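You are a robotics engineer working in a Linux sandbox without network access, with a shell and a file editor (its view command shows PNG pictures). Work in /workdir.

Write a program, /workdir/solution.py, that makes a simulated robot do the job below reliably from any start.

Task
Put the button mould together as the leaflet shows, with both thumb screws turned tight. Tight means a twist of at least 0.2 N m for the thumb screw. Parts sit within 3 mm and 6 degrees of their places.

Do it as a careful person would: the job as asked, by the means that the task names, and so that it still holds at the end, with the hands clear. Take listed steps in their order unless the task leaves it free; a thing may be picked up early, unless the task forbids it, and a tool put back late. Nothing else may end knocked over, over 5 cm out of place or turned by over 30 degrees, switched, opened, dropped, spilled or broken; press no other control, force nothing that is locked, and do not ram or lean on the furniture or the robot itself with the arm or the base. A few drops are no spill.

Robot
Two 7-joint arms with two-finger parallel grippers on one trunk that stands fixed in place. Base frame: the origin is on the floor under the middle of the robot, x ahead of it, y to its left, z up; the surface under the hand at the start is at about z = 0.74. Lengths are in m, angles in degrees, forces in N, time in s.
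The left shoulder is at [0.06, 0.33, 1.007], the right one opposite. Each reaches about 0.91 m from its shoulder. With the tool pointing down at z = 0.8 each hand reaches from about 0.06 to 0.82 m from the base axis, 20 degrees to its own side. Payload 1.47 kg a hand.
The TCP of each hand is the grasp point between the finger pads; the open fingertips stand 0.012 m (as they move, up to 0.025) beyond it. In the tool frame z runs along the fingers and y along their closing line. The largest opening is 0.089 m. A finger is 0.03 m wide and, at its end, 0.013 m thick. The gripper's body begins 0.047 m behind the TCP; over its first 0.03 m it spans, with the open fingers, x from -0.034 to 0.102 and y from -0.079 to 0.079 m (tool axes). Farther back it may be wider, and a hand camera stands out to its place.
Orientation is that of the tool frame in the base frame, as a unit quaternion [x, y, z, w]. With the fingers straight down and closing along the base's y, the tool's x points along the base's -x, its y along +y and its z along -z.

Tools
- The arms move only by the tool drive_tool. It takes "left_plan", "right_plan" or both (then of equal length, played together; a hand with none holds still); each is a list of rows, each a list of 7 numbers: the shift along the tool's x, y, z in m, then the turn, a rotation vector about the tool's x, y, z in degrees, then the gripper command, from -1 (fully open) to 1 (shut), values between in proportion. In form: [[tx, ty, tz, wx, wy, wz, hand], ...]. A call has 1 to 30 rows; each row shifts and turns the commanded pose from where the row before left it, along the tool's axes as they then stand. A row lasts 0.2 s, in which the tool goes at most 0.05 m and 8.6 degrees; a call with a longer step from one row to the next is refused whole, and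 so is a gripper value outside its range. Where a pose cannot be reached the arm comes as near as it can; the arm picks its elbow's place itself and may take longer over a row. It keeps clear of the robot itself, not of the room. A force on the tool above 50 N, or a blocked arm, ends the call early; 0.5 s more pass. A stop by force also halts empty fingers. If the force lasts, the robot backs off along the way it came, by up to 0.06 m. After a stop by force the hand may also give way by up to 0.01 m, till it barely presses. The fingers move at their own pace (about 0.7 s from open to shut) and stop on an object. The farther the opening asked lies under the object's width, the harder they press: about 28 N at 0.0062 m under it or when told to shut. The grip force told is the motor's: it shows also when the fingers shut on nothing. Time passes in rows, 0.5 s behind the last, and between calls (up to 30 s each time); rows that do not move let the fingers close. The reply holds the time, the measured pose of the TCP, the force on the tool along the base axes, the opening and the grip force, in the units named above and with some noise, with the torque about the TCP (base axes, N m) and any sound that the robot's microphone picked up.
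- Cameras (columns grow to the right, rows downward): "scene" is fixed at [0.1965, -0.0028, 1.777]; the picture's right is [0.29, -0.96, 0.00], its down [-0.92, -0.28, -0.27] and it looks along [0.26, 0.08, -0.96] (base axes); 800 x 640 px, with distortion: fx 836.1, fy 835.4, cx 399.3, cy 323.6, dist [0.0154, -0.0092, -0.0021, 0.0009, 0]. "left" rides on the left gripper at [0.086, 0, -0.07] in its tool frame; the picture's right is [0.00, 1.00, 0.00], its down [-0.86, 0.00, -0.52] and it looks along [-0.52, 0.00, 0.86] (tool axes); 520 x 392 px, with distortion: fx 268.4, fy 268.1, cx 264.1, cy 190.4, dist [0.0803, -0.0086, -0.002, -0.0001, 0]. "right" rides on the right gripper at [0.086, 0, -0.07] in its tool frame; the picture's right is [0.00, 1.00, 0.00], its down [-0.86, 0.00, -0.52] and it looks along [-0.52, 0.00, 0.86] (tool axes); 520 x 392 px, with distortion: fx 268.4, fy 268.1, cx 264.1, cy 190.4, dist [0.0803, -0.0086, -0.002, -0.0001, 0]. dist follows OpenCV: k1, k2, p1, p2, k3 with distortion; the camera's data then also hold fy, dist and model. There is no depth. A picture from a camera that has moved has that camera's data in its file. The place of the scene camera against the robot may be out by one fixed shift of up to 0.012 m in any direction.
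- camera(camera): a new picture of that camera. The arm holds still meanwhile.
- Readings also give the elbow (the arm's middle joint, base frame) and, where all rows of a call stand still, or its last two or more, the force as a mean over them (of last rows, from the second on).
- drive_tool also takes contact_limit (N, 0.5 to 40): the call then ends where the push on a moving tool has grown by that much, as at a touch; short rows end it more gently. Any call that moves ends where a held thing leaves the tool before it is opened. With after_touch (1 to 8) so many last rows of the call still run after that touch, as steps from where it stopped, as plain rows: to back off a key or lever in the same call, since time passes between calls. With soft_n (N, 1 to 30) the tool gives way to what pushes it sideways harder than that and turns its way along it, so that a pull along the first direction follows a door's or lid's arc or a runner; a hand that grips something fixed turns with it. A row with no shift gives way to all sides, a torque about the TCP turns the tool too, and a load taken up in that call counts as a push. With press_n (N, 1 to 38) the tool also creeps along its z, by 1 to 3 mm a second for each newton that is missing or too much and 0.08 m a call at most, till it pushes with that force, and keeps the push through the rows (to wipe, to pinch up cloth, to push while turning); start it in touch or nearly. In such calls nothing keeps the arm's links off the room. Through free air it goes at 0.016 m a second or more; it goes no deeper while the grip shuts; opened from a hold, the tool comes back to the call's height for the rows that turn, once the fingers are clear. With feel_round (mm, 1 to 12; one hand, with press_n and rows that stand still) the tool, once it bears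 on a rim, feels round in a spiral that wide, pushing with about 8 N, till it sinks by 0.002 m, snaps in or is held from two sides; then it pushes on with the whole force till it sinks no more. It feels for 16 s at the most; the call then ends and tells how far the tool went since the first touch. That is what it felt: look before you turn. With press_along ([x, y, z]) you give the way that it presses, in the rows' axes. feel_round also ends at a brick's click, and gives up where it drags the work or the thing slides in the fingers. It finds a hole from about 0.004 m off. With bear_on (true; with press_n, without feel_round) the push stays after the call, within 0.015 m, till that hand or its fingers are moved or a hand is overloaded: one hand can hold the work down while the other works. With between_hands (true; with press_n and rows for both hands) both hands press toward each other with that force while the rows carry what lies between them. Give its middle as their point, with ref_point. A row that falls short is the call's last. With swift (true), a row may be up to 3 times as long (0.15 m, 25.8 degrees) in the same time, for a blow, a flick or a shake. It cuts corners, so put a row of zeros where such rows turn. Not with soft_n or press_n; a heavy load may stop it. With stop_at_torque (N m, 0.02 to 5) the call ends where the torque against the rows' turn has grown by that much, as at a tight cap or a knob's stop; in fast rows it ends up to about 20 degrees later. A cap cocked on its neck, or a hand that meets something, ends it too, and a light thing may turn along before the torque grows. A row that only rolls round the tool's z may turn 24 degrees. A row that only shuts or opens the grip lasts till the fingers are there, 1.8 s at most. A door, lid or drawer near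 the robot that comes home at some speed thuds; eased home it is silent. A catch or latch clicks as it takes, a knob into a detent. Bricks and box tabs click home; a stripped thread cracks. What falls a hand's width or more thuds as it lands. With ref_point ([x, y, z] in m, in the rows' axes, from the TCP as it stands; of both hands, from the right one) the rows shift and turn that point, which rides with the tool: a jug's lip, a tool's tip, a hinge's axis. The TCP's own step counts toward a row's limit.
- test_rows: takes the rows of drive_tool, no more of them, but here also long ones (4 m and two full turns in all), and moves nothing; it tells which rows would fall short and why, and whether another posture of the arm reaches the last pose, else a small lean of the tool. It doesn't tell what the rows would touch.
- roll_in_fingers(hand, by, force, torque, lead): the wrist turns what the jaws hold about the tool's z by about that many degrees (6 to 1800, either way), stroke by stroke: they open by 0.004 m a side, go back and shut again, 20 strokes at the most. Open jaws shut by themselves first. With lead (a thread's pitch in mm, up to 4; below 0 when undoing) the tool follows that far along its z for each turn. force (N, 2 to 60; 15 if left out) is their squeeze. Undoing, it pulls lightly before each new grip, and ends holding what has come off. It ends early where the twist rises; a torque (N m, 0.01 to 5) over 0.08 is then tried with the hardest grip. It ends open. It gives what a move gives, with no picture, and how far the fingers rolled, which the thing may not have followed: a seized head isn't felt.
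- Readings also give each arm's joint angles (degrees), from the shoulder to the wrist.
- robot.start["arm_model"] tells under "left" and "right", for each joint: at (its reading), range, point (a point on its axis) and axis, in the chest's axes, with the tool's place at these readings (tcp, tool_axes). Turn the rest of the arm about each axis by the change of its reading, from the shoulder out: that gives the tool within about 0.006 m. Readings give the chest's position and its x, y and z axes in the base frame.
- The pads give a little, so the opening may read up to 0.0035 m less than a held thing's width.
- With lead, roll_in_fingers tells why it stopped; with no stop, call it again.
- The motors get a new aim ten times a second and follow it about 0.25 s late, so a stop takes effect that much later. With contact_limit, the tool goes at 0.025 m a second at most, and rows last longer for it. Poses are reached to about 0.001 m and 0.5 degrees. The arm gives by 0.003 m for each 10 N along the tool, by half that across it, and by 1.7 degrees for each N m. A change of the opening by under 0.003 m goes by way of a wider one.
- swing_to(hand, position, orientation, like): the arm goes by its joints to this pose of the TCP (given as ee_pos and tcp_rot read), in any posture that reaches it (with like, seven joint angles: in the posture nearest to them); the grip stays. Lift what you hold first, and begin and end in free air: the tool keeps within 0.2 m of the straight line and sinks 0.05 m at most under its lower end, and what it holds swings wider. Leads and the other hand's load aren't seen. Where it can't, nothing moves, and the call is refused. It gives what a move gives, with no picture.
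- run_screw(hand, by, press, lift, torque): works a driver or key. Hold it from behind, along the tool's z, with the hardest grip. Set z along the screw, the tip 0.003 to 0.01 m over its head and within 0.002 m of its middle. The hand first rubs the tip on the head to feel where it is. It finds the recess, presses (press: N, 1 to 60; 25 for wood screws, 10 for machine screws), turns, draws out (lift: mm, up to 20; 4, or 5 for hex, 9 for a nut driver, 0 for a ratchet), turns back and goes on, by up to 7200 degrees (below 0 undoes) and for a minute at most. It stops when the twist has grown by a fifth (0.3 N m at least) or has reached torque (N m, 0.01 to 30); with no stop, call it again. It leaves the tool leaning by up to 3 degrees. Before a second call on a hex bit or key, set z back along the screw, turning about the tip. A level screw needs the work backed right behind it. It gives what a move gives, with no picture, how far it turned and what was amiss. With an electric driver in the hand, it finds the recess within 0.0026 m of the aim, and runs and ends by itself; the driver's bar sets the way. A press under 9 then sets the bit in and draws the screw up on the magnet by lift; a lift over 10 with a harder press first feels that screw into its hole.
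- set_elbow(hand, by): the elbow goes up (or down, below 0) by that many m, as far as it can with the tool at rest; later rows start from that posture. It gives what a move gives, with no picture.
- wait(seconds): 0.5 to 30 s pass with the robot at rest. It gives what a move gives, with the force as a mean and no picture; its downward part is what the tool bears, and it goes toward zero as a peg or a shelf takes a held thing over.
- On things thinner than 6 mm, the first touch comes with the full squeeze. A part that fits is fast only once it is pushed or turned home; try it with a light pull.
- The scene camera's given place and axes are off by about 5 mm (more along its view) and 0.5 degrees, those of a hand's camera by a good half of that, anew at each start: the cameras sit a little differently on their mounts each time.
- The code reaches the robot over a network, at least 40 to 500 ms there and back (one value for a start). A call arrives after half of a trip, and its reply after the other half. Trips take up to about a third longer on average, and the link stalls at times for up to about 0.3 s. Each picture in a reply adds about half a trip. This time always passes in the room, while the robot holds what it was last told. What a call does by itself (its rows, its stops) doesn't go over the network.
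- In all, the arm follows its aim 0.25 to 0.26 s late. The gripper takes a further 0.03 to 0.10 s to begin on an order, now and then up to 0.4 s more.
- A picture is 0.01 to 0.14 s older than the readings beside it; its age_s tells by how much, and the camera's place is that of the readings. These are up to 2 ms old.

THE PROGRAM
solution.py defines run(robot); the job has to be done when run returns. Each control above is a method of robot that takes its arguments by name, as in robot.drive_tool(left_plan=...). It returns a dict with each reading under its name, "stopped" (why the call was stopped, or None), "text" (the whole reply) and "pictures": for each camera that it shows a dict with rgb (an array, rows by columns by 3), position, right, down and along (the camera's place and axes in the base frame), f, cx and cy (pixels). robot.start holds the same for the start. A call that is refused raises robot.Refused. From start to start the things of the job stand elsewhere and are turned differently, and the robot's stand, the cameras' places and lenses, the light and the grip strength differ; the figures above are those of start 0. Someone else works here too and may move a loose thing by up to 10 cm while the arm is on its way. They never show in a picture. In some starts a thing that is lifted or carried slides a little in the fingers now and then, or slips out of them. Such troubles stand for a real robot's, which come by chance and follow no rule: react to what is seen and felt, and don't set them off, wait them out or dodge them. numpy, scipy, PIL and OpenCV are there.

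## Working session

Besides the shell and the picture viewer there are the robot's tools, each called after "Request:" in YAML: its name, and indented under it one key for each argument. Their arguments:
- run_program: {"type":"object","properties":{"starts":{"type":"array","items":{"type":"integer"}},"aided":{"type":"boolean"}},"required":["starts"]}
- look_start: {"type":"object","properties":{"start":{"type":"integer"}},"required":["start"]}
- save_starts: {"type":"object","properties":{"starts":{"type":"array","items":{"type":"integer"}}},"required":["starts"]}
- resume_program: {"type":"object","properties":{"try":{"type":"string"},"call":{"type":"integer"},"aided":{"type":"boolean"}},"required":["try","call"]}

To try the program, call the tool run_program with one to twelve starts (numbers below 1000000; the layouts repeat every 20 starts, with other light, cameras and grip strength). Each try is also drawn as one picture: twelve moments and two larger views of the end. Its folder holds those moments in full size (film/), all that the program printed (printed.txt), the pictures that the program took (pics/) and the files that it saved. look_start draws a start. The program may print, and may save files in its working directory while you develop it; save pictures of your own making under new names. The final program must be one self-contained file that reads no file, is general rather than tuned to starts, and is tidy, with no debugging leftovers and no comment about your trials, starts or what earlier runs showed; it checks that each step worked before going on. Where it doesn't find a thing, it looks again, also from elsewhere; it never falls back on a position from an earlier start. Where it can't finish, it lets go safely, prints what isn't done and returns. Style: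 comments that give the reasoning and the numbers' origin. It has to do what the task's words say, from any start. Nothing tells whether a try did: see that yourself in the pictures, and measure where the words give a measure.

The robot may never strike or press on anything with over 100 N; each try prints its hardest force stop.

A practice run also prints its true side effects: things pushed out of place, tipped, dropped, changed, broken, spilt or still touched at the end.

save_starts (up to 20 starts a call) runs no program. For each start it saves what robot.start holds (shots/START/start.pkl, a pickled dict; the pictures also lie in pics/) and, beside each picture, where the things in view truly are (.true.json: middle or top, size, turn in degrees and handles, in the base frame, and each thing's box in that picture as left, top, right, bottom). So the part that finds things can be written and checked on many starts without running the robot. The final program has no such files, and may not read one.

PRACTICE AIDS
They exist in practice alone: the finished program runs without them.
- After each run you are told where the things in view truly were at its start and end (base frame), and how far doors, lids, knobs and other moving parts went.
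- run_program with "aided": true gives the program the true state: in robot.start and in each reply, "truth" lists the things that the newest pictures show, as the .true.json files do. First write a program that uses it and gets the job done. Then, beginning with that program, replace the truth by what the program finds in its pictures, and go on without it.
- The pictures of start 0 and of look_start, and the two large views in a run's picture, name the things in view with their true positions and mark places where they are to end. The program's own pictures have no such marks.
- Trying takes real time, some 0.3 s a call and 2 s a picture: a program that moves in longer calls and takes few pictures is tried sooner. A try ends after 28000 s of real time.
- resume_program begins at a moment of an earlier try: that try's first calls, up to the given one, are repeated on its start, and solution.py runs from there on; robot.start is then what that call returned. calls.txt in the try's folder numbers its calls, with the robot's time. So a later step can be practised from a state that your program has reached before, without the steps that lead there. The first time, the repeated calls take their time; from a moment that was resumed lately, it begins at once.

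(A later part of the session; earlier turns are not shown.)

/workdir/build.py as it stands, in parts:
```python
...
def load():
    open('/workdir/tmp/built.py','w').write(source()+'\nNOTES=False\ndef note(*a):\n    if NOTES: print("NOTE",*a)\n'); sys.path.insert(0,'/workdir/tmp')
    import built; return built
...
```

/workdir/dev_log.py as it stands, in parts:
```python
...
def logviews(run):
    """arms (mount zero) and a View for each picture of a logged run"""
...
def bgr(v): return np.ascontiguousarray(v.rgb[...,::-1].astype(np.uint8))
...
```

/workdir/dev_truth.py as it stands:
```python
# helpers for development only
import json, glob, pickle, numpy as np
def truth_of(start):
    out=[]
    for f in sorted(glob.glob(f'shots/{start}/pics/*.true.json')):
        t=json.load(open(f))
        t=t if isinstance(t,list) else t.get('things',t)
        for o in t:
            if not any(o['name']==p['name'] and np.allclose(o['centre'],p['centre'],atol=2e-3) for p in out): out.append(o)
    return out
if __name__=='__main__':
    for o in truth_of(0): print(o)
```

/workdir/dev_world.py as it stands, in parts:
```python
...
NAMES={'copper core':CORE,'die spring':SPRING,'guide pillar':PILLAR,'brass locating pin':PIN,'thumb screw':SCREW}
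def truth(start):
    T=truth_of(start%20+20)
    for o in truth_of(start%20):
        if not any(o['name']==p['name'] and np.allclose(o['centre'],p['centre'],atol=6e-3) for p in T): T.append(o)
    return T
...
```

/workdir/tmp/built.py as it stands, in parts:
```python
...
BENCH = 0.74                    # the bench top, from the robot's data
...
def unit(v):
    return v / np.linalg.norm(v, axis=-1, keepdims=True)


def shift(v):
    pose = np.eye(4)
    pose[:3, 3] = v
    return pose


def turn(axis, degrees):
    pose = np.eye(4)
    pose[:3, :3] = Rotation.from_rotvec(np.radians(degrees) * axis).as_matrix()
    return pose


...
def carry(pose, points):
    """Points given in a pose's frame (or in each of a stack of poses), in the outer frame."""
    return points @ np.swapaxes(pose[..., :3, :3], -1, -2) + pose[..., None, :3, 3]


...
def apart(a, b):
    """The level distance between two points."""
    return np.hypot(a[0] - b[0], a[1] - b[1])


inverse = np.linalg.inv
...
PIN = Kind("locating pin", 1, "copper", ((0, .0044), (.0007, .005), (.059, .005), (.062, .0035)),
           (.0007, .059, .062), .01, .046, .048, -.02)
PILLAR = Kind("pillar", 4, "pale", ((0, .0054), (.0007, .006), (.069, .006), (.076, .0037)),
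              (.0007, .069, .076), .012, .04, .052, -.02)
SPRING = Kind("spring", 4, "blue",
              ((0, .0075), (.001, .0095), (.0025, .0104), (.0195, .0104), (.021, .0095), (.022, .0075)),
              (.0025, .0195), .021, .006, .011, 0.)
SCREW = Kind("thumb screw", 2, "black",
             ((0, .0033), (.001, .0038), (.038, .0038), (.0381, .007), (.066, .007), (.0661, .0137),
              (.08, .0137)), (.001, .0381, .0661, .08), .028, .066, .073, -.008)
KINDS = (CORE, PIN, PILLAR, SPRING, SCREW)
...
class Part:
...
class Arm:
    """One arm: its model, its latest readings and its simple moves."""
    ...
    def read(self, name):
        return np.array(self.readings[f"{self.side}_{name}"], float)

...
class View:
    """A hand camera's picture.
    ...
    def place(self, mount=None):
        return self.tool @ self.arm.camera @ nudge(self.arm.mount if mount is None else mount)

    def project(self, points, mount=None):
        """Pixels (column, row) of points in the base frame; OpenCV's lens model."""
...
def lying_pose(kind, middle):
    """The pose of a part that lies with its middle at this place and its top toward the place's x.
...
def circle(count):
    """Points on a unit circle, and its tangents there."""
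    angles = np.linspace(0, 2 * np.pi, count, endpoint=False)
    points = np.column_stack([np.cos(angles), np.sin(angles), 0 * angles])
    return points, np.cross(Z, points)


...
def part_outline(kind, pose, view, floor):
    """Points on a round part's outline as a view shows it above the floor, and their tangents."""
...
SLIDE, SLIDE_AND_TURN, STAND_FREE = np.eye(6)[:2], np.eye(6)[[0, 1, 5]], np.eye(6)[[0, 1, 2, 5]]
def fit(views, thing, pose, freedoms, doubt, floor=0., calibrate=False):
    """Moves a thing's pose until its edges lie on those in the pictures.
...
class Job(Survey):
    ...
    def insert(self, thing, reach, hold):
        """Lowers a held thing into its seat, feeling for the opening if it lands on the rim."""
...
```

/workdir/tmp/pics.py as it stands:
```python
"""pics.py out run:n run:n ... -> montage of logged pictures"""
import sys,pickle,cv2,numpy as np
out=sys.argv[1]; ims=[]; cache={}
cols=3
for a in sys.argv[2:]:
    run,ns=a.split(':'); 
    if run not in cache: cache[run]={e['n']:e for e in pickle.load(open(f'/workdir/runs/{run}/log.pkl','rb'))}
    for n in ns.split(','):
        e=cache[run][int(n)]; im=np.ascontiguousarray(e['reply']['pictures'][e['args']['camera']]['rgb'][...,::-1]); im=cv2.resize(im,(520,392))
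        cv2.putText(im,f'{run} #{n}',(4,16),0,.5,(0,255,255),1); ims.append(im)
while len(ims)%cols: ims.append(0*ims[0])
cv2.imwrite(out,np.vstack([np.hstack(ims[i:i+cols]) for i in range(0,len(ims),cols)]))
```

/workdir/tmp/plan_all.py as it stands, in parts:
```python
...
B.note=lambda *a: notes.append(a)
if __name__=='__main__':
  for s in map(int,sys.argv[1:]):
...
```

```bash
cd /workdir; head -48 runs/013_start1/trace.txt | cut -c1-200; grep -h calibrated runs/013*/trace.txt
```

```text
  #1 drive_tool left t=0.9 [ 449.3  287.9 1060.2] F [-0.1, 0.0, 0.3] o 0.0886 {} |  
  #2 drive_tool right t=2.2 [ 459.4  -56.1 1060.1] F [-0.5, -0.2, 0.1] o 0.0886 {} |  
  #3 swing_to right t=5.7 [ 329.9 -419.9 1080.5] F [-0.2, 0.6, 0.3] o 0.0886 {} |  
  #4 swing_to left t=10.1 [ 300.6  300.1 1080.1] F [0.3, 0.1, -0.4] o 0.0886 {} |  
  #5 swing_to right t=12.1 [ 343.3 -200.7 1065.8] F [0.4, 0.4, -0.8] o 0.0886 {} |  
  #6 camera right
  #7 swing_to right t=15.0 [ 603.5 -201.3 1066. ] F [0.4, 0.3, 1.2] o 0.0886 {} |  
  #8 camera right
  #9 swing_to right t=17.7 [ 329.8 -419.8 1079.8] F [0.5, 0.2, 1.5] o 0.0886 {} |  
  #10 swing_to left t=19.4 [ 342.7  200.4 1065.7] F [0.6, 1.3, -0.7] o 0.0886 {} |  
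  #11 camera left
  #12 swing_to left t=22.2 [ 602.6  200.  1066.2] F [0.7, -0.9, 0.2] o 0.0886 {} |  
  #13 camera left
NOTE limits 0.40000000000000024 -0.5179999999999999 0.48100000000000087 [ 0.78 -0.05] 0.8840937614440918
  #14 swing_to left t=28.3 [544.6  -5.7 889.5] F [-0.9, 0.0, -0.3] o 0.0886 {} |  
  #15 camera left
  #16 swing_to left t=31.7 [543.4  -5.8 889.9] F [-1.0, 0.3, -0.9] o 0.0886 {} |  
  #17 camera left
  #18 swing_to left t=35.1 [544.   -5.9 890.1] F [-0.4, -0.8, 0.5] o 0.0886 {} |  
  #19 camera left
NOTE calibrated left 3 0.9888027562446167 [ 1.69  1.45  3.93  3.09 -7.57  6.11]
  #20 swing_to left t=40.4 [ 300.4  300.2 1079.2] F [-0.3, 0.6, 0.5] o 0.0886 {} |  
  #21 swing_to right t=44.1 [543.4  -6.1 889.9] F [0.2, -0.7, -0.1] o 0.0886 {} |  
  #22 camera right
  #23 swing_to right t=47.5 [543.3  -6.1 890.5] F [0.6, 0.0, -1.3] o 0.0886 {} |  
  #24 camera right
  #25 swing_to right t=50.9 [544.3  -6.2 890.1] F [0.2, 0.7, -0.5] o 0.0886 {} |  
  #26 camera right
NOTE calibrated right 3 0.9572284003421728 [ 2.45  0.75  1.57 -5.12  0.94 -0.91]
  #27 swing_to right t=56.4 [ 442.7 -228.7 1066.1] F [-0.4, 0.2, 0.2] o 0.0886 {} |  
  #28 camera right
  #29 swing_to right t=59.1 [ 693.4 -228.7 1065.7] F [-0.8, -0.4, 0.1] o 0.0886 {} |  
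  #30 camera right
  #31 swing_to right t=61.7 [ 330.1 -419.8 1080. ] F [-0.5, -0.9, 0.2] o 0.0886 {} |  
  #32 swing_to left t=63.6 [ 442.4  332.6 1065.9] F [-1.5, 0.5, 0.1] o 0.0886 {} |  
  #33 camera left
  #34 swing_to left t=66.1 [ 442.5   82.5 1065.5] F [0.6, 0.5, 0.3] o 0.0886 {} |  
  #35 camera left
  #36 swing_to left t=68.7 [ 692.9   82.8 1066. ] F [0.0, 0.2, -0.1] o 0.0886 {} |  
  #37 camera left
  #38 swing_to left t=71.1 [ 692.2  333.1 1065.5] F [0.1, -0.3, 0.3] o 0.0886 {} |  
  #39 camera left
NOTE core () []
NOTE core (True,) [([464.0, 185.0], 0.8), ([601.0, -154.0], 0.84), ([446.0, 87.0], 0.79), ([665.0, 124.0], 0.91), ([444.0, -492.0], 0.21), ([762.0, -491.0], 0.24), ([606.0, -477.0], 0.09)]
NOTE locating pin () [([679.0, -76.0], 0.85)]
NOTE pillar () [([533.0, 200.0], 0.78), ([536.0, 247.0], 0.83), ([539.0, 294.0], 0.77), ([543.0, 341.0], 0.77)]
NOTE spring (True, False) [([808.0, 398.0], 0.83), ([446.0, 253.0], 0.85), ([657.0, 204.0], 0.86), ([467.0, 357.0], 0.89), ([808.0, 400.0], 0.73), ([808.0, 400.0], 0.69), ([445.0, 253.0], 0.63), ([445
NOTE thumb screw (False,) [([429.0, 8.0], 0.84), ([428.0, 7.0], 0.37), ([674.0, -220.0], 0.83), ([674.0, -223.0], 0.41), ([421.0, -23.0], 0.39), ([421.0, -21.0], 0.48), ([465.0, -221.0], 0.29), ([468.
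NOTE calibrated left 3 1.0 [ 0.53  1.79 -4.44 -5.59  6.04  1.85]
NOTE calibrated right 3 1.0 [-0.33 -0.9  -8.1  -1.28  3.13 -0.9 ]
NOTE calibrated left 3 0.9888027562446167 [ 1.69  1.45  3.93  3.09 -7.57  6.11]
NOTE calibrated right 3 0.9572284003421728 [ 2.45  0.75  1.57 -5.12  0.94 -0.91]
NOTE calibrated left 3 1.0 [ 1.6   0.22  6.84 -0.57 -6.23  1.66]
NOTE calibrated right 3 1.0 [-0.12 -0.73  0.46  5.76 -2.28 -1.76]
NOTE calibrated left 3 1.0 [ 0.92 -0.64  1.31  5.23 -0.21  4.88]
NOTE calibrated right 3 1.0 [ 0.59 -0.79  2.97 -5.99  0.3   0.82]
NOTE calibrated left 3 0.9466421343146274 [ 0.79  3.38 -4.32 -2.41 -0.34 -3.13]
NOTE calibrated right 3 1.0 [ 3.25  2.04  4.97  3.98 -4.01 -0.49]
NOTE calibrated left 3 1.0 [-1.02 -0.59  2.05  4.12  5.56  4.86]
NOTE calibrated right 3 1.0 [-1.09 -2.89  1.87 -7.65 -0.62  0.86]
NOTE calibrated left 3 0.9963800904977376 [ 0.68  1.45  0.8   3.65 -0.72 -1.29]
NOTE calibrated right 3 0.9981024667931688 [-1.39  0.49 -5.12 -5.78 -4.71 -4.42]
NOTE calibrated left 3 0.9851714550509731 [-1.54  1.22 -6.18 -0.37  2.37  2.72]
NOTE calibrated right 3 0.9917431192660551 [ 0.69  0.35 -1.31 -0.76  4.86  0.85]
NOTE calibrated left 3 1.0 [-2.17 -1.3   6.31 -0.16  0.1   2.87]
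NOTE calibrated right 3 0.9779099405267629 [ 0.18  0.96 -0.37  4.06  5.82 -4.19]
NOTE calibrated left 3 0.9817131857555341 [-2.95  2.81 -6.28 -0.95  6.25  2.45]
NOTE calibrated right 3 1.0 [ 0.31  1.46 -0.83  0.95 -0.68 -2.71]
NOTE calibrated left 3 0.9907749077490775 [ 3.55  0.03 -6.19  0.25 -2.68 -1.86]
NOTE calibrated right 3 0.9918772563176895 [-3.83  0.32 -2.46 -2.5   7.71  2.9 ]
NOTE calibrated left 3 1.0 [ 1.32  1.82  4.15 -4.11 -1.81 -1.9 ]
NOTE calibrated right 3 1.0 [ -3.23   0.38   0.71 -10.53   7.89   6.49]
```

```bash
cd /workdir; cat > tmp/t22.py <<'E'
import sys,glob; sys.path.insert(0,'/workdir')
from dev_world import *
# for each camera picture while holding: the true middle of the held thing in the tool frame
def flush(head,rows):
    if not rows: return
    p=np.array([r[0] for r in rows])
    if ALL or np.ptp(p,axis=0).max()>2.4 or len(rows)!=3 or (rows[-1][1] and 'screw' not in head) or ('screw' in head and rows[-1][1]>2) or abs(p[-1,0])>2.8 and 'screw' not in head: print('  ',head,*[f"{np.round(r[0],1)}t{r[1]}" for r in rows])
ALL='all' in sys.argv
for f in sorted(glob.glob(f'runs/{sys.argv[1]}*/log.pkl')):
    L=pickle.load(open(f,'rb')); rd=dict(L[0]['reply']); print(f); rows=[]; head=''
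    for e in L[1:]:
        r=e['reply']
        if e['name']!='camera': rd.update({k:v for k,v in r.items() if k.startswith(('left_','right_'))}); continue
        h=e['args']['camera']
        if rd[h+'_gripper_force']<5: 
            flush(head,rows); rows=[]
            continue
        T=shift(rd[h+'_ee_pos']); T[:3,:3]=Rotation.from_quat(rd[h+'_tcp_rot']).as_matrix()
        c=[(np.linalg.norm(np.array(o['centre'])-T[:3,3]),o) for o in r['truth'] if o['name'] in NAMES or o['name']=='stripper plate']
        if not c: continue
        d,o=min(c,key=lambda x:x[0])
        if not rows: head=f"{o['name'][-6:]:7}{h[0]} #{e['n']}"
        rows.append((carry(inverse(T),np.array([o['centre']]))[0]*1000,o['tilt']))
    flush(head,rows)
E
python3 tmp/t22.py 013; grep -n "left the tool" runs/013*/trace.txt | cut -c1-120; sed -n '/#155 /,/#200 /p' runs/013_start13/trace.txt | grep NOTE | cut -c1-300;  sed -n '1,/#70 /p' runs/013_start13/trace.txt | grep -E "NOTE (loc|stock)" | cut -c1-300
```

```text
runs/013_start0/log.pkl
   r core l #49 [ 2.1 -0.  20.8]t1 [ 2.9 -0.6 19.8]t1 [ 2.1 -0.1 21.4]t1
   r core l #93 [-1.2 -0.  21.4]t1 [-1.4  0.2 21.4]t1 [-1.3  0.6 22.2]t1
   r core l #119 [ 0.1  0.6 24.3]t1 [ 0.7  0.5 23.7]t1 [ 0.5  0.1 24.2]t1
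   ng pin l #142 [-0.  -0.6 39.3]t1 [-0.6 -0.5 38.7]t0 [-0.2  0.4 39.9]t1
   spring l #299 [ 1.8  0.5 21.1]t0 [ 2.5 -0.1 21.1]t0 [ 2.1  0.2 21.5]t1
runs/013_start1/log.pkl
   r core r #71 [ 0.7  0.2 20.3]t1
   r core l #145 [ 0.4  0.3 20.1]t1 [-0.2 -0.3 21.3]t1 [ 0.   0.3 20.7]t1
   pillar l #255 [-0.9 -0.4 27.1]t0 [-0.4  0.1 26.1]t0 [-0.6  0.1 29.2]t0
   spring l #301 [-1.6  0.  20.1]t0 [-1.4  0.3 20.1]t0 [-1.1 -0.3 20.1]t0 [-1.4 -0.1 20.2]t0 [-1.4 -0.1 20.2]t0
runs/013_start10/log.pkl
   r core l #48 [ 1.  -0.2 20.2]t1 [ 0.6 -0.4 20. ]t1 [ 0.7 -0.7 20. ]t1
   r core l #69 [-2.6 -0.5 23.3]t2 [-2.6 -0.2 22.9]t1 [-2.9 -0.3 23.6]t1
   r core l #89 [ 2.9  0.1 23.8]t0 [ 2.8 -0.5 23.3]t0 [ 3.2 -0.2 23. ]t0
   spring l #250 [-3.5 -0.2 23.1]t0 [-2.6 -0.5 23.3]t0 [-3.3  0.4 24. ]t0
   spring l #292 [ 0.1 -0.1 18.1]t1 [ 0.7 -0.1 17.7]t1 [ 0.3  0.6 17.8]t1
   spring l #317 [ 4.2 -0.4 22.3]t0 [ 4.   0.  22.2]t0 [ 4.1  0.3 22.5]t0
   spring l #339 [ 2.9 -0.4 23.1]t0 [ 2.7  0.2 21.6]t0 [ 2.4  0.6 24.8]t0
runs/013_start11/log.pkl
runs/013_start13/log.pkl
   r core l #75 [ 0.9 -0.  19.5]t1 [ 0.8  0.2 20. ]t1 [ 1.2 -0.5 19.3]t1
   r core l #140 [ 0.1 -0.6 21. ]t0 [ 0.7  0.5 25.1]t0 [ 0.2 -0.2 25.2]t0
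runs/013_start17/log.pkl
runs/013_start2/log.pkl
   r core l #91 [ 0.6 -0.2 20.4]t1 [-0.1 -0.4 19.9]t1 [ 0.4 -0.2 20.9]t1
   spring l #291 [ 2.4  0.4 23.4]t0 [ 2.   0.1 23.2]t0 [ 1.9  0.1 23.3]t1
   spring l #312 [ 2.9 -0.1 22.6]t0 [ 4.1 -0.2 22.6]t0 [ 3.   0.7 23. ]t0
    screw r #382 [32.   0.2 21. ]t81 [32.6 -0.4 21.3]t81
runs/013_start3/log.pkl
   r core r #73 [ 0.5  0.5 21.8]t1 [ 0.4 -0.1 22.4]t1 [ 0.2  0.2 22.4]t1
   r core l #117 [ 0.4 -0.1 19.7]t0 [ 1.1  0.  17.6]t0 [ 1.2  0.1 20.2]t0
   r core l #138 [-0.6  0.3 19.5]t1 [-0.   0.2 19.6]t1 [-0.2 -0.2 19.6]t1
   spring l #331 [ 4.6  0.3 22.2]t0 [ 5.3 -0.2 20.7]t0 [ 4.3  0.2 21.8]t0
runs/013_start4/log.pkl
   r core l #46 [-0.8 -0.  21.3]t0 [-0.6 -0.3 19.6]t0 [-1.1  0.2 22.4]t0
   r core r #69 [-5.8 -0.1 25.9]t0 [-5.2  0.  25.8]t0 [-6.2 -0.1 26.7]t1
   spring l #328 [ 2.7 -0.7 22.3]t0 [ 3.4 -0.2 21.8]t0 [ 3.  -0.4 21.9]t0
   spring l #351 [ 3.  -0.1 21.6]t0 [ 3.5  0.1 21.8]t0 [ 3.  -0.2 21.8]t0
runs/013_start5/log.pkl
   r core l #45 [ 0.5 -0.  19. ]t0 [-0.2 -0.6 19.4]t0 [-0.3 -0.  23.2]t0
runs/013_start7/log.pkl
   r core l #47 [-1.2 -0.2 20.5]t1 [-1.  -0.2 20.5]t1 [-1.6  0.1 20.8]t1
   r core l #70 [-0.5  0.1 20.2]t1 [-0.8 -0.1 20.2]t1 [-1.6  0.6 21.1]t1
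   r core l #91 [ 0.4  0.4 19.4]t0 [ 0.7  0.2 19.2]t0 [ 0.4 -0.1 20. ]t1
   pillar l #165 [ 3.9 -0.1 27.1]t0 [ 3.9 -0.2 26.9]t0 [ 3.9 -0.1 27.2]t0
   pillar l #211 [ 2.2  0.  28.6]t0 [ 2.8 -0.1 28. ]t0 [ 3.  -0.2 28.9]t0
runs/013_start8/log.pkl
   r core l #96 [ 0.7 -0.5 20.6]t1 [ 0.7  0.2 21.2]t1 [ 0.3 -0.9 21.1]t1
   r core l #141 [-0.4  0.1 20. ]t1 [-0.8  0.6 20.2]t1 [-1.8  0.1 21.4]t1
   spring l #344 [ 5.4  0.1 20.7]t0 [ 5.9 -0.2 20.9]t0 [ 4.7 -0.3 20.6]t0 [ 5.6  0.2 20.6]t1 [ 5.6  0.2 20.6]t1
runs/013_start1/trace.txt:95:  #73 drive_tool right t=167.3 [ 599.3 -154.3  919.5] F [0.0, 0.4, 0.0] o 0.0001 {} | stopp
runs/013_start1/trace.txt:97:  #74 drive_tool left t=168.3 [ 300.   300.  1079.1] F [0.5, -0.1, -0.1] o 0.0887 {} | stop
NOTE seated core -0.12174522598507043 0.71
NOTE TROUBLE no locating pin was found
NOTE locating pin () []
NOTE locating pin (True,) [([334.0, -518.0], 0.31), ([471.0, -484.0], 0.19), ([417.0, -484.0], 0.2), ([669.0, -517.0], 0.31), ([669.0, -489.0], 0.29)]
NOTE locating pin (False,) []
NOTE pillar () [([405.0, 134.0], 0.74), ([403.0, 181.0], 0.6), ([402.0, 227.0], 0.64), ([401.0, 274.0], 0.7)]
NOTE spring (True, False) [([682.0, 326.0], 0.86), ([330.0, 229.0], 0.82), ([411.0, 385.0], 0.78), ([538.0, 167.0], 0.84), ([683.0, 327.0], 0.76), ([683.0, 327.0], 0.74), ([539.0, 166.0], 0.61), ([539.0, 166.0], 0.65), ([411.0, 387.0], 0.66), ([411.0, 387.0], 0.57), ([329.0, 229.0], 0.66), ([329.0, 
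NOTE thumb screw (False,) [([320.0, 122.0], 0.77), ([319.0, 120.0], 0.36), ([335.0, -73.0], 0.9), ([334.0, -76.0], 0.36), ([422.0, 98.0], 0.3), ([424.0, 98.0], 0.39), ([450.0, 102.0], 0.4), ([448.0, 98.0], 0.35), ([475.0, 96.0], 0.29), ([479.0, 98.0], 0.19), ([394.0, 98.0], 0.24), ([401.0, 102.0], 0
NOTE stock {'base': [440.0, -10.0], 'stripper plate': [545.0, -280.0], 'pillar rack': [432.0, 204.0]} [0, 1, 0, 0, 0]
NOTE locating pin () []
NOTE locating pin (True,) [([329.0, -518.0], 0.38), ([435.0, -504.0], 0.15), ([453.0, -504.0], 0.16), ([415.0, -504.0], 0.14), ([578.0, 20.0], 0.69)]
NOTE pillar () [([406.0, 133.0], 0.83), ([404.0, 180.0], 0.61), ([402.0, 227.0], 0.71), ([402.0, 274.0], 0.75)]
NOTE spring (True, False) [([411.0, 385.0], 0.86), ([330.0, 228.0], 0.83), ([682.0, 326.0], 0.83), ([539.0, 166.0], 0.83), ([411.0, 386.0], 0.53), ([411.0, 385.0], 0.51), ([683.0, 326.0], 0.55), ([682.0, 325.0], 0.49), ([538.0, 166.0], 0.43), ([538.0, 168.0], 0.53), ([330.0, 228.0], 0.66), ([330.0, 
NOTE thumb screw (False,) [([320.0, 122.0], 0.85), ([318.0, 117.0], 0.39), ([335.0, -74.0], 0.93), ([335.0, -75.0], 0.36), ([422.0, 101.0], 0.39), ([422.0, 101.0], 0.36), ([458.0, 94.0], 0.41), ([461.0, 99.0], 0.3), ([396.0, 102.0], 0.19), ([397.0, 100.0], 0.26), ([482.0, 96.0], 0.27), ([486.0, 98.0
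NOTE stock {'base': [440.0, -10.0], 'stripper plate': [545.0, -280.0], 'pillar rack': [433.0, 206.0]} [0, 0, 0, 0, 0]
NOTE plan locating pin left [(0, np.float64(0.1), np.float64(0.032)), (0, np.float64(1.5), np.float64(0.015))]
NOTE check locating pin [577.99  20.39 740.  ] [-0.84  0.3   0.  ] 0.63
NOTE locating pin () []
NOTE locating pin (True,) [([333.0, -516.0], 0.31), ([667.0, -487.0], 0.26), ([476.0, -483.0], 0.18), ([333.0, -487.0], 0.27), ([493.0, -483.0], 0.17)]
NOTE locating pin (False,) [([353.0, -520.0], 0.36), ([353.0, -520.0], 0.42), ([453.0, -520.0], 0.34), ([452.0, -520.0], 0.35), ([430.0, -520.0], 0.4), ([430.0, -520.0], 0.4)]
NOTE stock {'base': [440.0, -10.0], 'stripper plate': [544.0, -280.0], 'pillar rack': [431.0, 204.0]} [0, 1, 0, 0, 0]
NOTE locating pin () []
NOTE locating pin (True,) [([329.0, -517.0], 0.41), ([394.0, -504.0], 0.11), ([432.0, -504.0], 0.15), ([415.0, -504.0], 0.13), ([462.0, -504.0], 0.16)]
NOTE locating pin (False,) [([357.0, -520.0], 0.14), ([353.0, -520.0], 0.28), ([615.0, 342.0], 0.18), ([616.0, 343.0], 0.18), ([429.0, -520.0], 0.18), ([427.0, -520.0], 0.13)]
NOTE stock {'base': [440.0, -10.0], 'stripper plate': [545.0, -281.0], 'pillar rack': [433.0, 206.0]} [0, 1, 0, 0, 0]
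```

```bash
cd /workdir; cat > tmp/t23.py <<'E'
import sys,glob; sys.path.insert(0,'/workdir')
from dev_world import *
# things that jumped between pictures without being held
for f in sorted(glob.glob(f'runs/{sys.argv[1]}*/log.pkl')):
    L=pickle.load(open(f,'rb')); rd=dict(L[0]['reply']); known=[]; print(f); seen_start=truth(int(f.split('start')[1].split('/')[0]))
    known=[(o['name'],np.array(o['centre'])) for o in seen_start]
    for e in L[1:]:
        r=e['reply']
        if e['name']!='camera': rd.update({k:v for k,v in r.items() if k.startswith(('left_','right_'))}); continue
        for o in r['truth']:
            c=np.array(o['centre'])
            if (o['name'] in NAMES or o['name'] in('stripper plate','parts block')) and c[2]<.785 and not any(n==o['name'] and np.linalg.norm(c-k)<.008 for n,k in known):
                if min(np.linalg.norm(c-rd[h+'_ee_pos'])+(rd[h+'_gripper_force']<5) for h in('left','right'))<.06: continue
                known.append((o['name'],c)); print('   ',e['n'],o['name'],c*1000,o['yaw'],o['tilt'])
E
python3 tmp/t23.py 013; grep -h "NOTE check" runs/013*/trace.txt | awk '{k=$3; s=$NF; if (s<0.7) print k,s}' | sort | uniq -c | awk '{printf "%s %s x%s; ",$2,$3,$1}'
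```

```text
runs/013_start0/log.pkl
runs/013_start1/log.pkl
    30 parts block [679. -76. 760.] -88.0 0
    145 parts block [565. 270. 749.] -93.0 0
runs/013_start10/log.pkl
    266 die spring [482. 356. 751.] -137.0 0
runs/013_start11/log.pkl
    19 parts block [510. -36. 760.] -68.0 0
    26 parts block [350. 260. 749.] -90.0 0
runs/013_start13/log.pkl
runs/013_start17/log.pkl
    11 parts block [379. 289. 749.] -103.0 0
runs/013_start2/log.pkl
    394 thumb screw [ 552. -251.  750.] -90.0 81
runs/013_start3/log.pkl
runs/013_start4/log.pkl
    275 die spring [561. 451. 752.] -28.0 0
runs/013_start5/log.pkl
    389 parts block [473.  21. 760.] -95.0 0
runs/013_start7/log.pkl
runs/013_start8/log.pkl
    12 parts block [573.  47. 760.] -95.0 0
    40 parts block [425. 322. 749.] -87.0 0
    317 die spring [351. 302. 751.] 139.0 0
locating 0.52 x1; locating 0.63 x1; pillar 0.62 x1; pillar 0.64 x2; pillar 0.66 x3; pillar 0.67 x1; pillar 0.68 x2; pillar 0.69 x4; spring 0.0 x3; spring 0.41 x1; spring 0.51 x1; spring 0.56 x1; spring 0.62 x1; spring 0.64 x1; spring 0.65 x1; spring 0.69 x1; thumb 0.53 x1; thumb 0.54 x1; thumb 0.55 x3; thumb 0.56 x1; thumb 0.58 x4; thumb 0.59 x2; thumb 0.6 x1; thumb 0.61 x4; thumb 0.62 x3; thumb 0.63 x1; thumb 0.64 x5; thumb 0.65 x5; thumb 0.66 x8; thumb 0.67 x3; thumb 0.68 x3; thumb 0.69 x2; 
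```

```bash
cd /workdir; grep -E "camera" runs/013_start13/trace.txt | head -30 | tr '\n' ' '; grep -n "NOTE stock" runs/013_start*/trace.txt | cut -c1-190; python3 tmp/pics.py tmp/a.png 013_start13:29,36,38 013_start5:260 013_start8:338,340; sed -n '/#74 /,/#98 /p' runs/013_start1/trace.txt | grep -E "NOTE (core|check|plan)" | cut -c1-200
```

```text
  #5 camera right   #7 camera right   #10 camera left   #12 camera left   #14 camera left   #16 camera left   #18 camera left   #21 camera right   #23 camera right   #25 camera right   #27 camera right   #29 camera right   #32 camera left   #34 camera left   #36 camera left   #38 camera left   #40 camera left   #42 camera left   #44 camera left   #46 camera left   #48 camera left   #50 camera left   #54 camera right   #56 camera right   #58 camera right   #60 camera right   #62 camera right   #64 camera right   #68 camera left   #70 camera left runs/013_start0/trace.txt:49:NOTE stock {'base': [440.0, -10.0], 'stripper plate': [431.0, -310.0], 'pillar rack': [464.0, 262.0], 'pin block': [570.0, 5.0]} [0, 0, 0, 0, 0]
runs/013_start1/trace.txt:49:NOTE stock {'base': [543.0, -7.0], 'stripper plate': [517.0, -296.0], 'pillar rack': [566.0, 269.0], 'pin block': [679.0, -76.0]} [0, 0, 0, 0, 0]
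runs/013_start1/trace.txt:118:NOTE stock {'base': [543.0, -7.0], 'stripper plate': [517.0, -296.0], 'pillar rack': [566.0, 270.0], 'pin block': [679.0, -77.0]} [0, 0, 0, 0, 0]
runs/013_start10/trace.txt:47:NOTE stock {'base': [540.0, -10.0], 'stripper plate': [664.0, -291.0], 'pillar rack': [604.0, 259.0], 'pin block': [667.0, 41.0]} [0, 0, 0, 0, 0]
runs/013_start10/trace.txt:362:NOTE stock {'base': [540.0, -10.0], 'stripper plate': [664.0, -291.0], 'pillar rack': [604.0, 258.0], 'pin block': [667.0, 40.0]} [0, 0, 0, 0, 0]
runs/013_start13/trace.txt:50:NOTE stock {'base': [440.0, -10.0], 'stripper plate': [544.0, -280.0], 'pillar rack': [431.0, 204.0]} [0, 1, 0, 0, 0]
runs/013_start13/trace.txt:85:NOTE stock {'base': [440.0, -10.0], 'stripper plate': [545.0, -281.0], 'pillar rack': [433.0, 206.0]} [0, 1, 0, 0, 0]
runs/013_start13/trace.txt:224:NOTE stock {'base': [440.0, -10.0], 'stripper plate': [545.0, -280.0], 'pillar rack': [432.0, 204.0]} [0, 1, 0, 0, 0]
runs/013_start13/trace.txt:256:NOTE stock {'base': [440.0, -10.0], 'stripper plate': [545.0, -280.0], 'pillar rack': [433.0, 206.0]} [0, 0, 0, 0, 0]
runs/013_start2/trace.txt:48:NOTE stock {'base': [390.0, 40.0], 'stripper plate': [408.0, -229.0], 'pillar rack': [431.0, 300.0], 'pin block': [515.0, 68.0]} [0, 0, 0, 0, 0]
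runs/013_start3/trace.txt:49:NOTE stock {'base': [390.0, -10.0], 'stripper plate': [357.0, -315.0], 'pillar rack': [385.0, 228.0], 'pin block': [534.0, -103.0]} [1, 0, 0, 0, 0]
runs/013_start3/trace.txt:81:NOTE stock {'base': [390.0, -10.0], 'stripper plate': [357.0, -315.0], 'pillar rack': [385.0, 228.0], 'pin block': [535.0, -102.0]} [0, 0, 0, 0, 0]
runs/013_start4/trace.txt:47:NOTE stock {'base': [540.0, -10.0], 'stripper plate': [559.0, -316.0], 'pillar rack': [554.0, 219.0], 'pin block': [678.0, -130.0]} [0, 0, 0, 0, 0]
runs/013_start4/trace.txt:370:NOTE stock {'base': [540.0, -10.0], 'stripper plate': [559.0, -317.0], 'pillar rack': [552.0, 219.0], 'pin block': [678.0, -131.0]} [0, 0, 0, 0, 0]
runs/013_start5/trace.txt:47:NOTE stock {'base': [340.0, 40.0], 'stripper plate': [471.0, -169.0], 'pillar rack': [349.0, 309.0], 'pin block': [471.0, 22.0]} [0, 0, 0, 0, 0]
runs/013_start5/trace.txt:355:NOTE stock {'base': [340.0, 40.0], 'stripper plate': [472.0, -170.0], 'pillar rack': [350.0, 308.0], 'pin block': [472.0, 21.0]} [0, 0, 0, 0, 0]
runs/013_start7/trace.txt:49:NOTE stock {'base': [390.0, -10.0], 'stripper plate': [508.0, -241.0], 'pillar rack': [381.0, 267.0], 'pin block': [520.0, 9.0]} [0, 0, 0, 0, 0]
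runs/013_start8/trace.txt:49:NOTE stock {'base': [440.0, 90.0], 'stripper plate': [467.0, -187.0], 'pillar rack': [426.0, 321.0], 'pin block': [573.0, 47.0]} [1, 0, 0, 0, 0]
runs/013_start8/trace.txt:81:NOTE stock {'base': [440.0, 90.0], 'stripper plate': [467.0, -187.0], 'pillar rack': [426.0, 322.0], 'pin block': [573.0, 47.0]} [0, 0, 0, 0, 0]
runs/013_start8/trace.txt:429:NOTE stock {'base': [440.0, 90.0], 'stripper plate': [467.0, -186.0], 'pillar rack': [426.0, 321.0], 'pin block': [573.0, 47.0]} [0, 0, 0, 0, 0]
NOTE core () []
NOTE core (True,) [([465.0, 185.0], 0.87), ([600.0, -155.0], 0.89), ([664.0, 123.0], 0.89), ([443.0, -491.0], 0.22), ([762.0, -491.0], 0.24), ([433.0, -509.0], 0.05), ([605.0, -481.0], 0.09)]
NOTE plan core right [(0, np.float64(0.3), np.float64(0.049)), (0, np.float64(0.1), np.float64(0.035))]
NOTE check core [ 600.4  -154.62  740.  ] [-0.62  0.26  0.  ] 0.94
NOTE check core [ 599.78 -154.36  740.  ] [-0.34 -0.01  0.  ] 0.95
```

View /workdir/tmp/a.png

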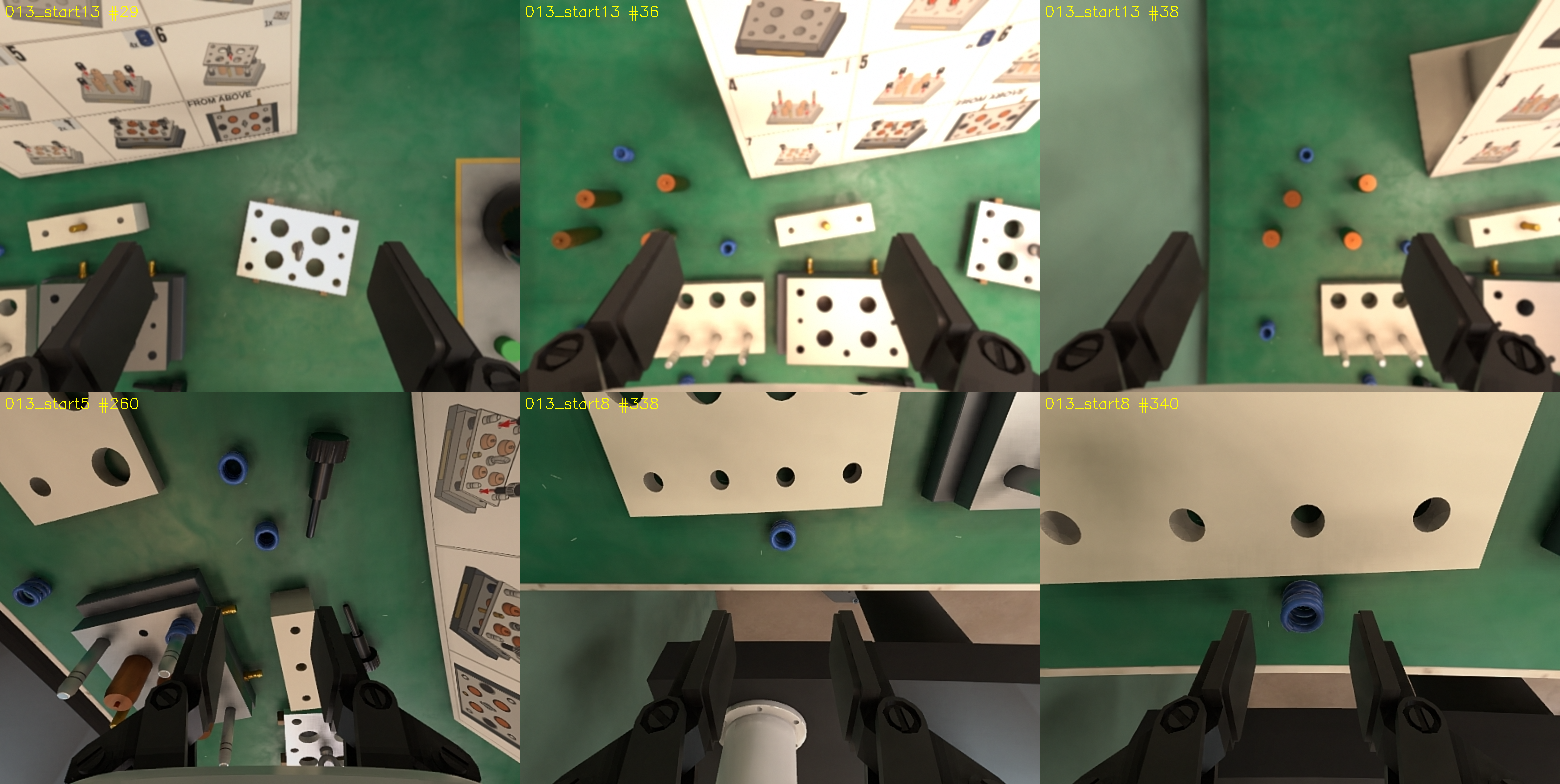

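```bash
cd /workdir; cat >> dev_world.py <<'E'
import re,glob
def calibrated(run):
    """views of a full run with the mounts from its trace"""
    arms,V=logviews(run)
    for m in re.finditer(r'NOTE calibrated (\w+) \d+ \S+ \[(.*?)\]',open(f'runs/{run}/trace.txt').read()): arms[m[1]].mount=np.array(m[2].split(),float)/1000
    return arms,V
def crop(v,centre,marks=(),r=45,k=4):
    c=v.project(centre[None])[0].round().astype(int); im=cv2.copyMakeBorder(bgr(v),99,99,99,99,0)
    im=cv2.resize(im[c[1]-r+99:c[1]+r+99,c[0]-r+99:c[0]+r+99],None,fx=k,fy=k,interpolation=cv2.INTER_CUBIC)
    for pts,col in marks:
        for p in (v.project(pts)-c+r+.5)*k: cv2.circle(im,tuple(p.round().astype(int)),1,col,-1)
    return im
def sheet(ims,name,cols=4):
    ims=list(ims)
    while len(ims)%cols: ims.append(0*ims[0])
    cv2.imwrite(name,np.vstack([np.hstack(ims[i:i+cols]) for i in range(0,len(ims),cols)]))
E
cat > tmp/t24.py <<'E'
import sys; sys.path.insert(0,'/workdir')
from dev_world import *
ims=[]
for run,ns,xy in (('013_start8',(338,340,344),(.352,.297)),('013_start5',(260,),(.472,.158))):
    arms,V=calibrated(run)
    for v in V:
        if v.n in ns:
            o=min((o for o in v.truth if o['name']=='die spring'),key=lambda o:apart(o['centre'],xy)); print(o)
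            true=shift((*o['centre'][:2],BENCH)); p,s=fit([v],SPRING,true,SLIDE,.004,BENCH+.001); print(v.n,(p-true)[:3,3]*1000,s)
            ims.append(crop(v,true[:3,3]+.011*Z,[(carry(true,part_outline(SPRING,true,v,BENCH)[0]),(0,255,255))],r=36,k=5))
            l=np.log(v.rgb+6); v.rgb=np.repeat(np.clip((l[...,2]-l[...,1])*128+128,0,255)[...,None],3,2)
            ims.append(crop(v,true[:3,3]+.011*Z,r=36,k=5))
sheet(ims,'tmp/a.png')
E
python3 tmp/t24.py
```

```text
{'name': 'die spring', 'centre': [0.352, 0.298, 0.751], 'size': [0.022, 0.021, 0.022], 'yaw': 139.0, 'tilt': 0, 'foot_top_z': [0.74, 0.762]}
338 [-3.32 -0.25  0.  ] 0.6197183098591549
{'name': 'die spring', 'centre': [0.352, 0.298, 0.751], 'size': [0.022, 0.021, 0.022], 'yaw': 139.0, 'tilt': 0, 'foot_top_z': [0.74, 0.762]}
340 [0.86 0.1  0.  ] 0.8873239436619719
{'name': 'die spring', 'centre': [0.353, 0.297, 0.751], 'size': [0.022, 0.021, 0.022], 'yaw': 147.0, 'tilt': 0, 'foot_top_z': [0.74, 0.762]}
344 [ 0.79 -0.1   0.  ] 0.8666666666666667
{'name': 'die spring', 'centre': [0.472, 0.158, 0.751], 'size': [0.022, 0.021, 0.022], 'yaw': 109.0, 'tilt': 0, 'foot_top_z': [0.74, 0.762]}
260 [0.66 1.08 0.  ] 0.8142857142857143
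```

View /workdir/tmp/a.png

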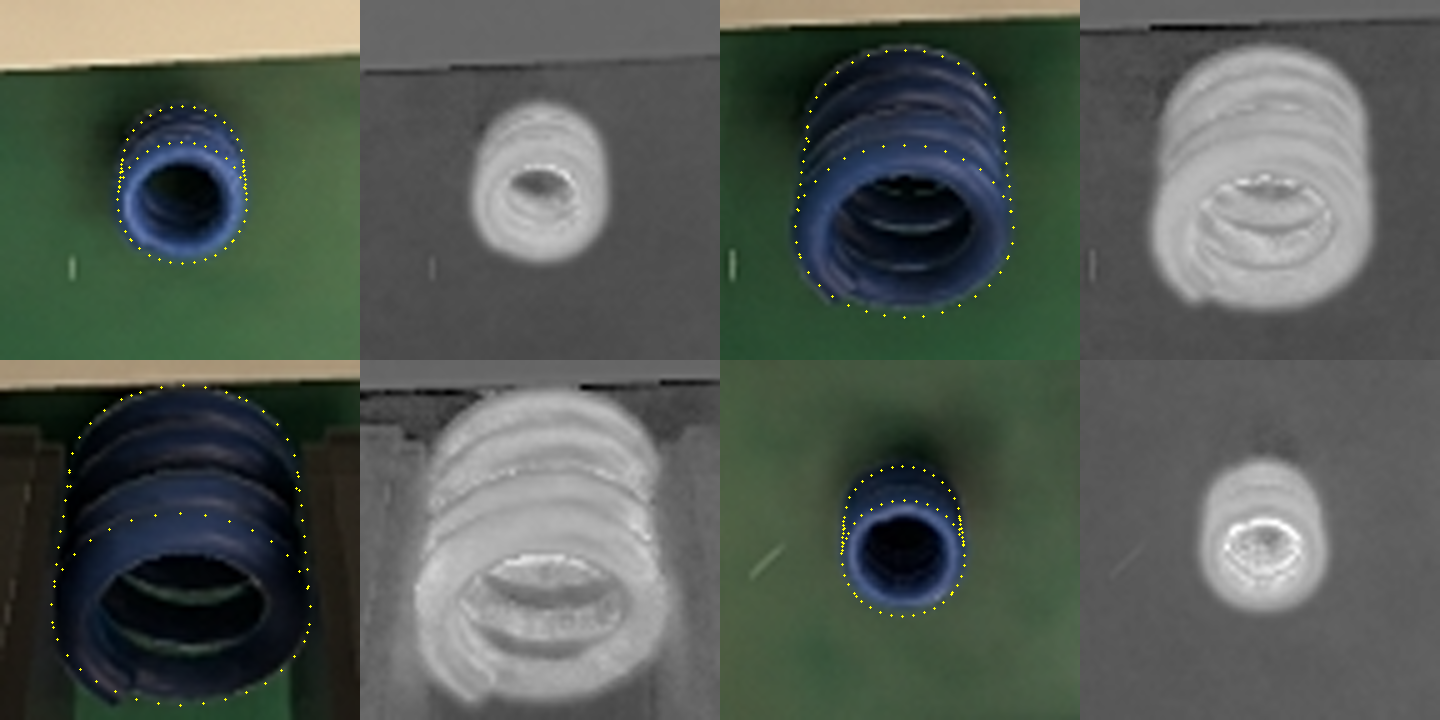

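```bash
cd /workdir; cat > tmp/mkbench.py <<'E'
import sys; sys.path.insert(0,'/workdir')
from dev_world import *
# the looks before each grip, with the true pose of the part
out=[]
for f in sorted(glob.glob('runs/013*/trace.txt')):
    run=f.split('/')[1]; T=open(f).read()
    if 'NOTE check' not in T: continue
    arms,V=calibrated(run); V={v.n:v for v in V}
    for m in re.finditer(r'#(\d+) camera \w+\nNOTE check ([a-z ]+) \[(.*?)\] \[(.*?)\] (\S+)',T):
        v=V[int(m[1])]; kind={k.name:k for k in KINDS}.get(m[2])
        if not kind or float(m[5])==0: continue
        foot=np.array(m[3].split(),float)/1000
        o=min((o for o in v.truth if NAMES.get(o['name']) is kind),key=lambda o:apart(o['centre'],foot))
        out.append(dict(run=run,n=v.n,kind=kind.name,side=v.arm.side,rd=v.rd,mount=v.arm.mount,pic=v.lens,o=o,foot=foot,d=np.array(m[4].split(),float)/1000,score=float(m[5]),start={k:(x if k!='pictures' else {h:{a:b for a,b in p.items() if a!='rgb'} for h,p in x.items()}) for k,x in v.arm.robot.start.items()}))
pickle.dump(out,open('tmp/bench.pkl','wb')); print(len(out))
E
python3 tmp/mkbench.py; cat > tmp/t25.py <<'E'
import sys; sys.path.insert(0,'/workdir')
from dev_world import *
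import built as B
def cases(names):
    for c in pickle.load(open('tmp/bench.pkl','rb')):
        if c['kind'].split()[-1] not in names: continue
        rob=types.SimpleNamespace(start=c['start']); rd=dict(c['start']); arms={h:Arm(rob,rd,h) for h in('left','right')}; rd.update(c['rd']); a=arms[c['side']]; a.mount=c['mount']
        v=View(a,c['pic'],arms['left' if a.side=='right' else 'right']); kind={k.name:k for k in KINDS}[c['kind']]; o=c['o']
        if kind is SCREW:
            if o['tilt']<60: continue
            yaw=o['yaw']-90
            if np.dot(np.array(o['centre'][:2])-c['foot'][:2],(np.cos(np.radians(yaw)),np.sin(np.radians(yaw))))<0: yaw+=180
            true=lying_pose(kind,shift(o['centre'])@turn(Z,yaw))
        else: true=shift((*o['centre'][:2],BENCH))
        yield c,v,kind,true
if __name__=='__main__':
  rng=np.random.default_rng(0); res={}
  for c,v,kind,true in cases(sys.argv[1:]):
    near=v.tool[2,3]<.875 if kind in(PILLAR,PIN) else v.tool[2,3]<.85
    for k in range(2):
        a=rng.uniform(0,7); off=shift(np.array([np.cos(a),np.sin(a),0])*(.002 if near else .003))
        p,s=fit([v],kind,off@true,SLIDE if kind is not SCREW else SLIDE_AND_TURN,.003 if near else .004,BENCH+{PILLAR:.019,PIN:.041}.get(kind,.001))
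        e=(Part(kind,p).middle-Part(kind,true).middle); toward=unit((v.place()[:3,3]-true[:3,3])*(1,1,0))
        res.setdefault((kind.name,near),[]).append((e@toward*1000,e@np.cross(Z,toward)*1000,s,c['run'],c['n']))
  for k,r in sorted(res.items()):
    a=np.array([x[:3] for x in r]); bad=[(x[3][9:],x[4],round(x[0],1),round(x[2],2)) for x in r if np.hypot(*x[:2])>2.2]
    print(k,len(r),'mean',a[:,:2].mean(0),'sd',a[:,:2].std(0),'score pct',np.percentile(a[:,2],(0,5,50)),'bad',len(bad),str(bad[:8]).replace('np.float64',''))
E
python3 tmp/t25.py core pin pillar spring screw
```

```text
342
('core', np.False_) 82 mean [-0.2  -0.06] sd [0.48 0.37] score pct [0.7  0.75 0.91] bad 0 []
('core', np.True_) 82 mean [-0.41  0.04] sd [0.52 0.33] score pct [0.72 0.77 0.91] bad 0 []
('locating pin', np.False_) 20 mean [-0.6  -0.08] sd [0.59 0.35] score pct [0.84 0.84 0.89] bad 0 []
('locating pin', np.True_) 20 mean [-0.88 -0.06] sd [0.27 0.44] score pct [0.8  0.8  0.84] bad 0 []
('pillar', np.False_) 80 mean [-0.7  -0.05] sd [0.77 0.46] score pct [0.33 0.66 0.79] bad 1 [('5', 149, (-2.9), (0.33))]
('pillar', np.True_) 80 mean [-0.64  0.1 ] sd [0.57 0.35] score pct [0.58 0.63 0.73] bad 1 [('3', 231, (-2.2), (0.72))]
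('spring', np.False_) 82 mean [-0.06  0.15] sd [1.69 1.26] score pct [0.32 0.43 0.79] bad 27 [('0', 249, (4.3), (0.49)), ('0', 316, (4.0), (0.55)), ('1', 271, (-0.9), (0.65)), ('10', 244, (0.0), (0.58)), ('10', 287, (4.2), (0.62)), ('10', 287, (-3.0), (0.32)), ('13', 352, (3.5), (0.54)), ('13', 373, (1.0), (0.41))]
('spring', np.True_) 74 mean [-0.25 -0.04] sd [0.9  0.49] score pct [0.48 0.59 0.79] bad 3 [('2', 243, (3.2), (0.63)), ('3', 326, (-2.2), (0.75)), ('3', 347, (1.9), (0.72))]
('thumb screw', np.False_) 34 mean [-0.49  0.13] sd [0.58 0.56] score pct [0.54 0.62 0.78] bad 1 [('2', 351, (-0.1), (0.54))]
('thumb screw', np.True_) 34 mean [-1.04  0.27] sd [1.04 0.52] score pct [0.56 0.57 0.69] bad 4 [('3', 414, (-2.6), (0.73)), ('3', 414, (-2.5), (0.71)), ('7', 367, (-3.3), (0.57)), ('7', 367, (-3.5), (0.64))]
```

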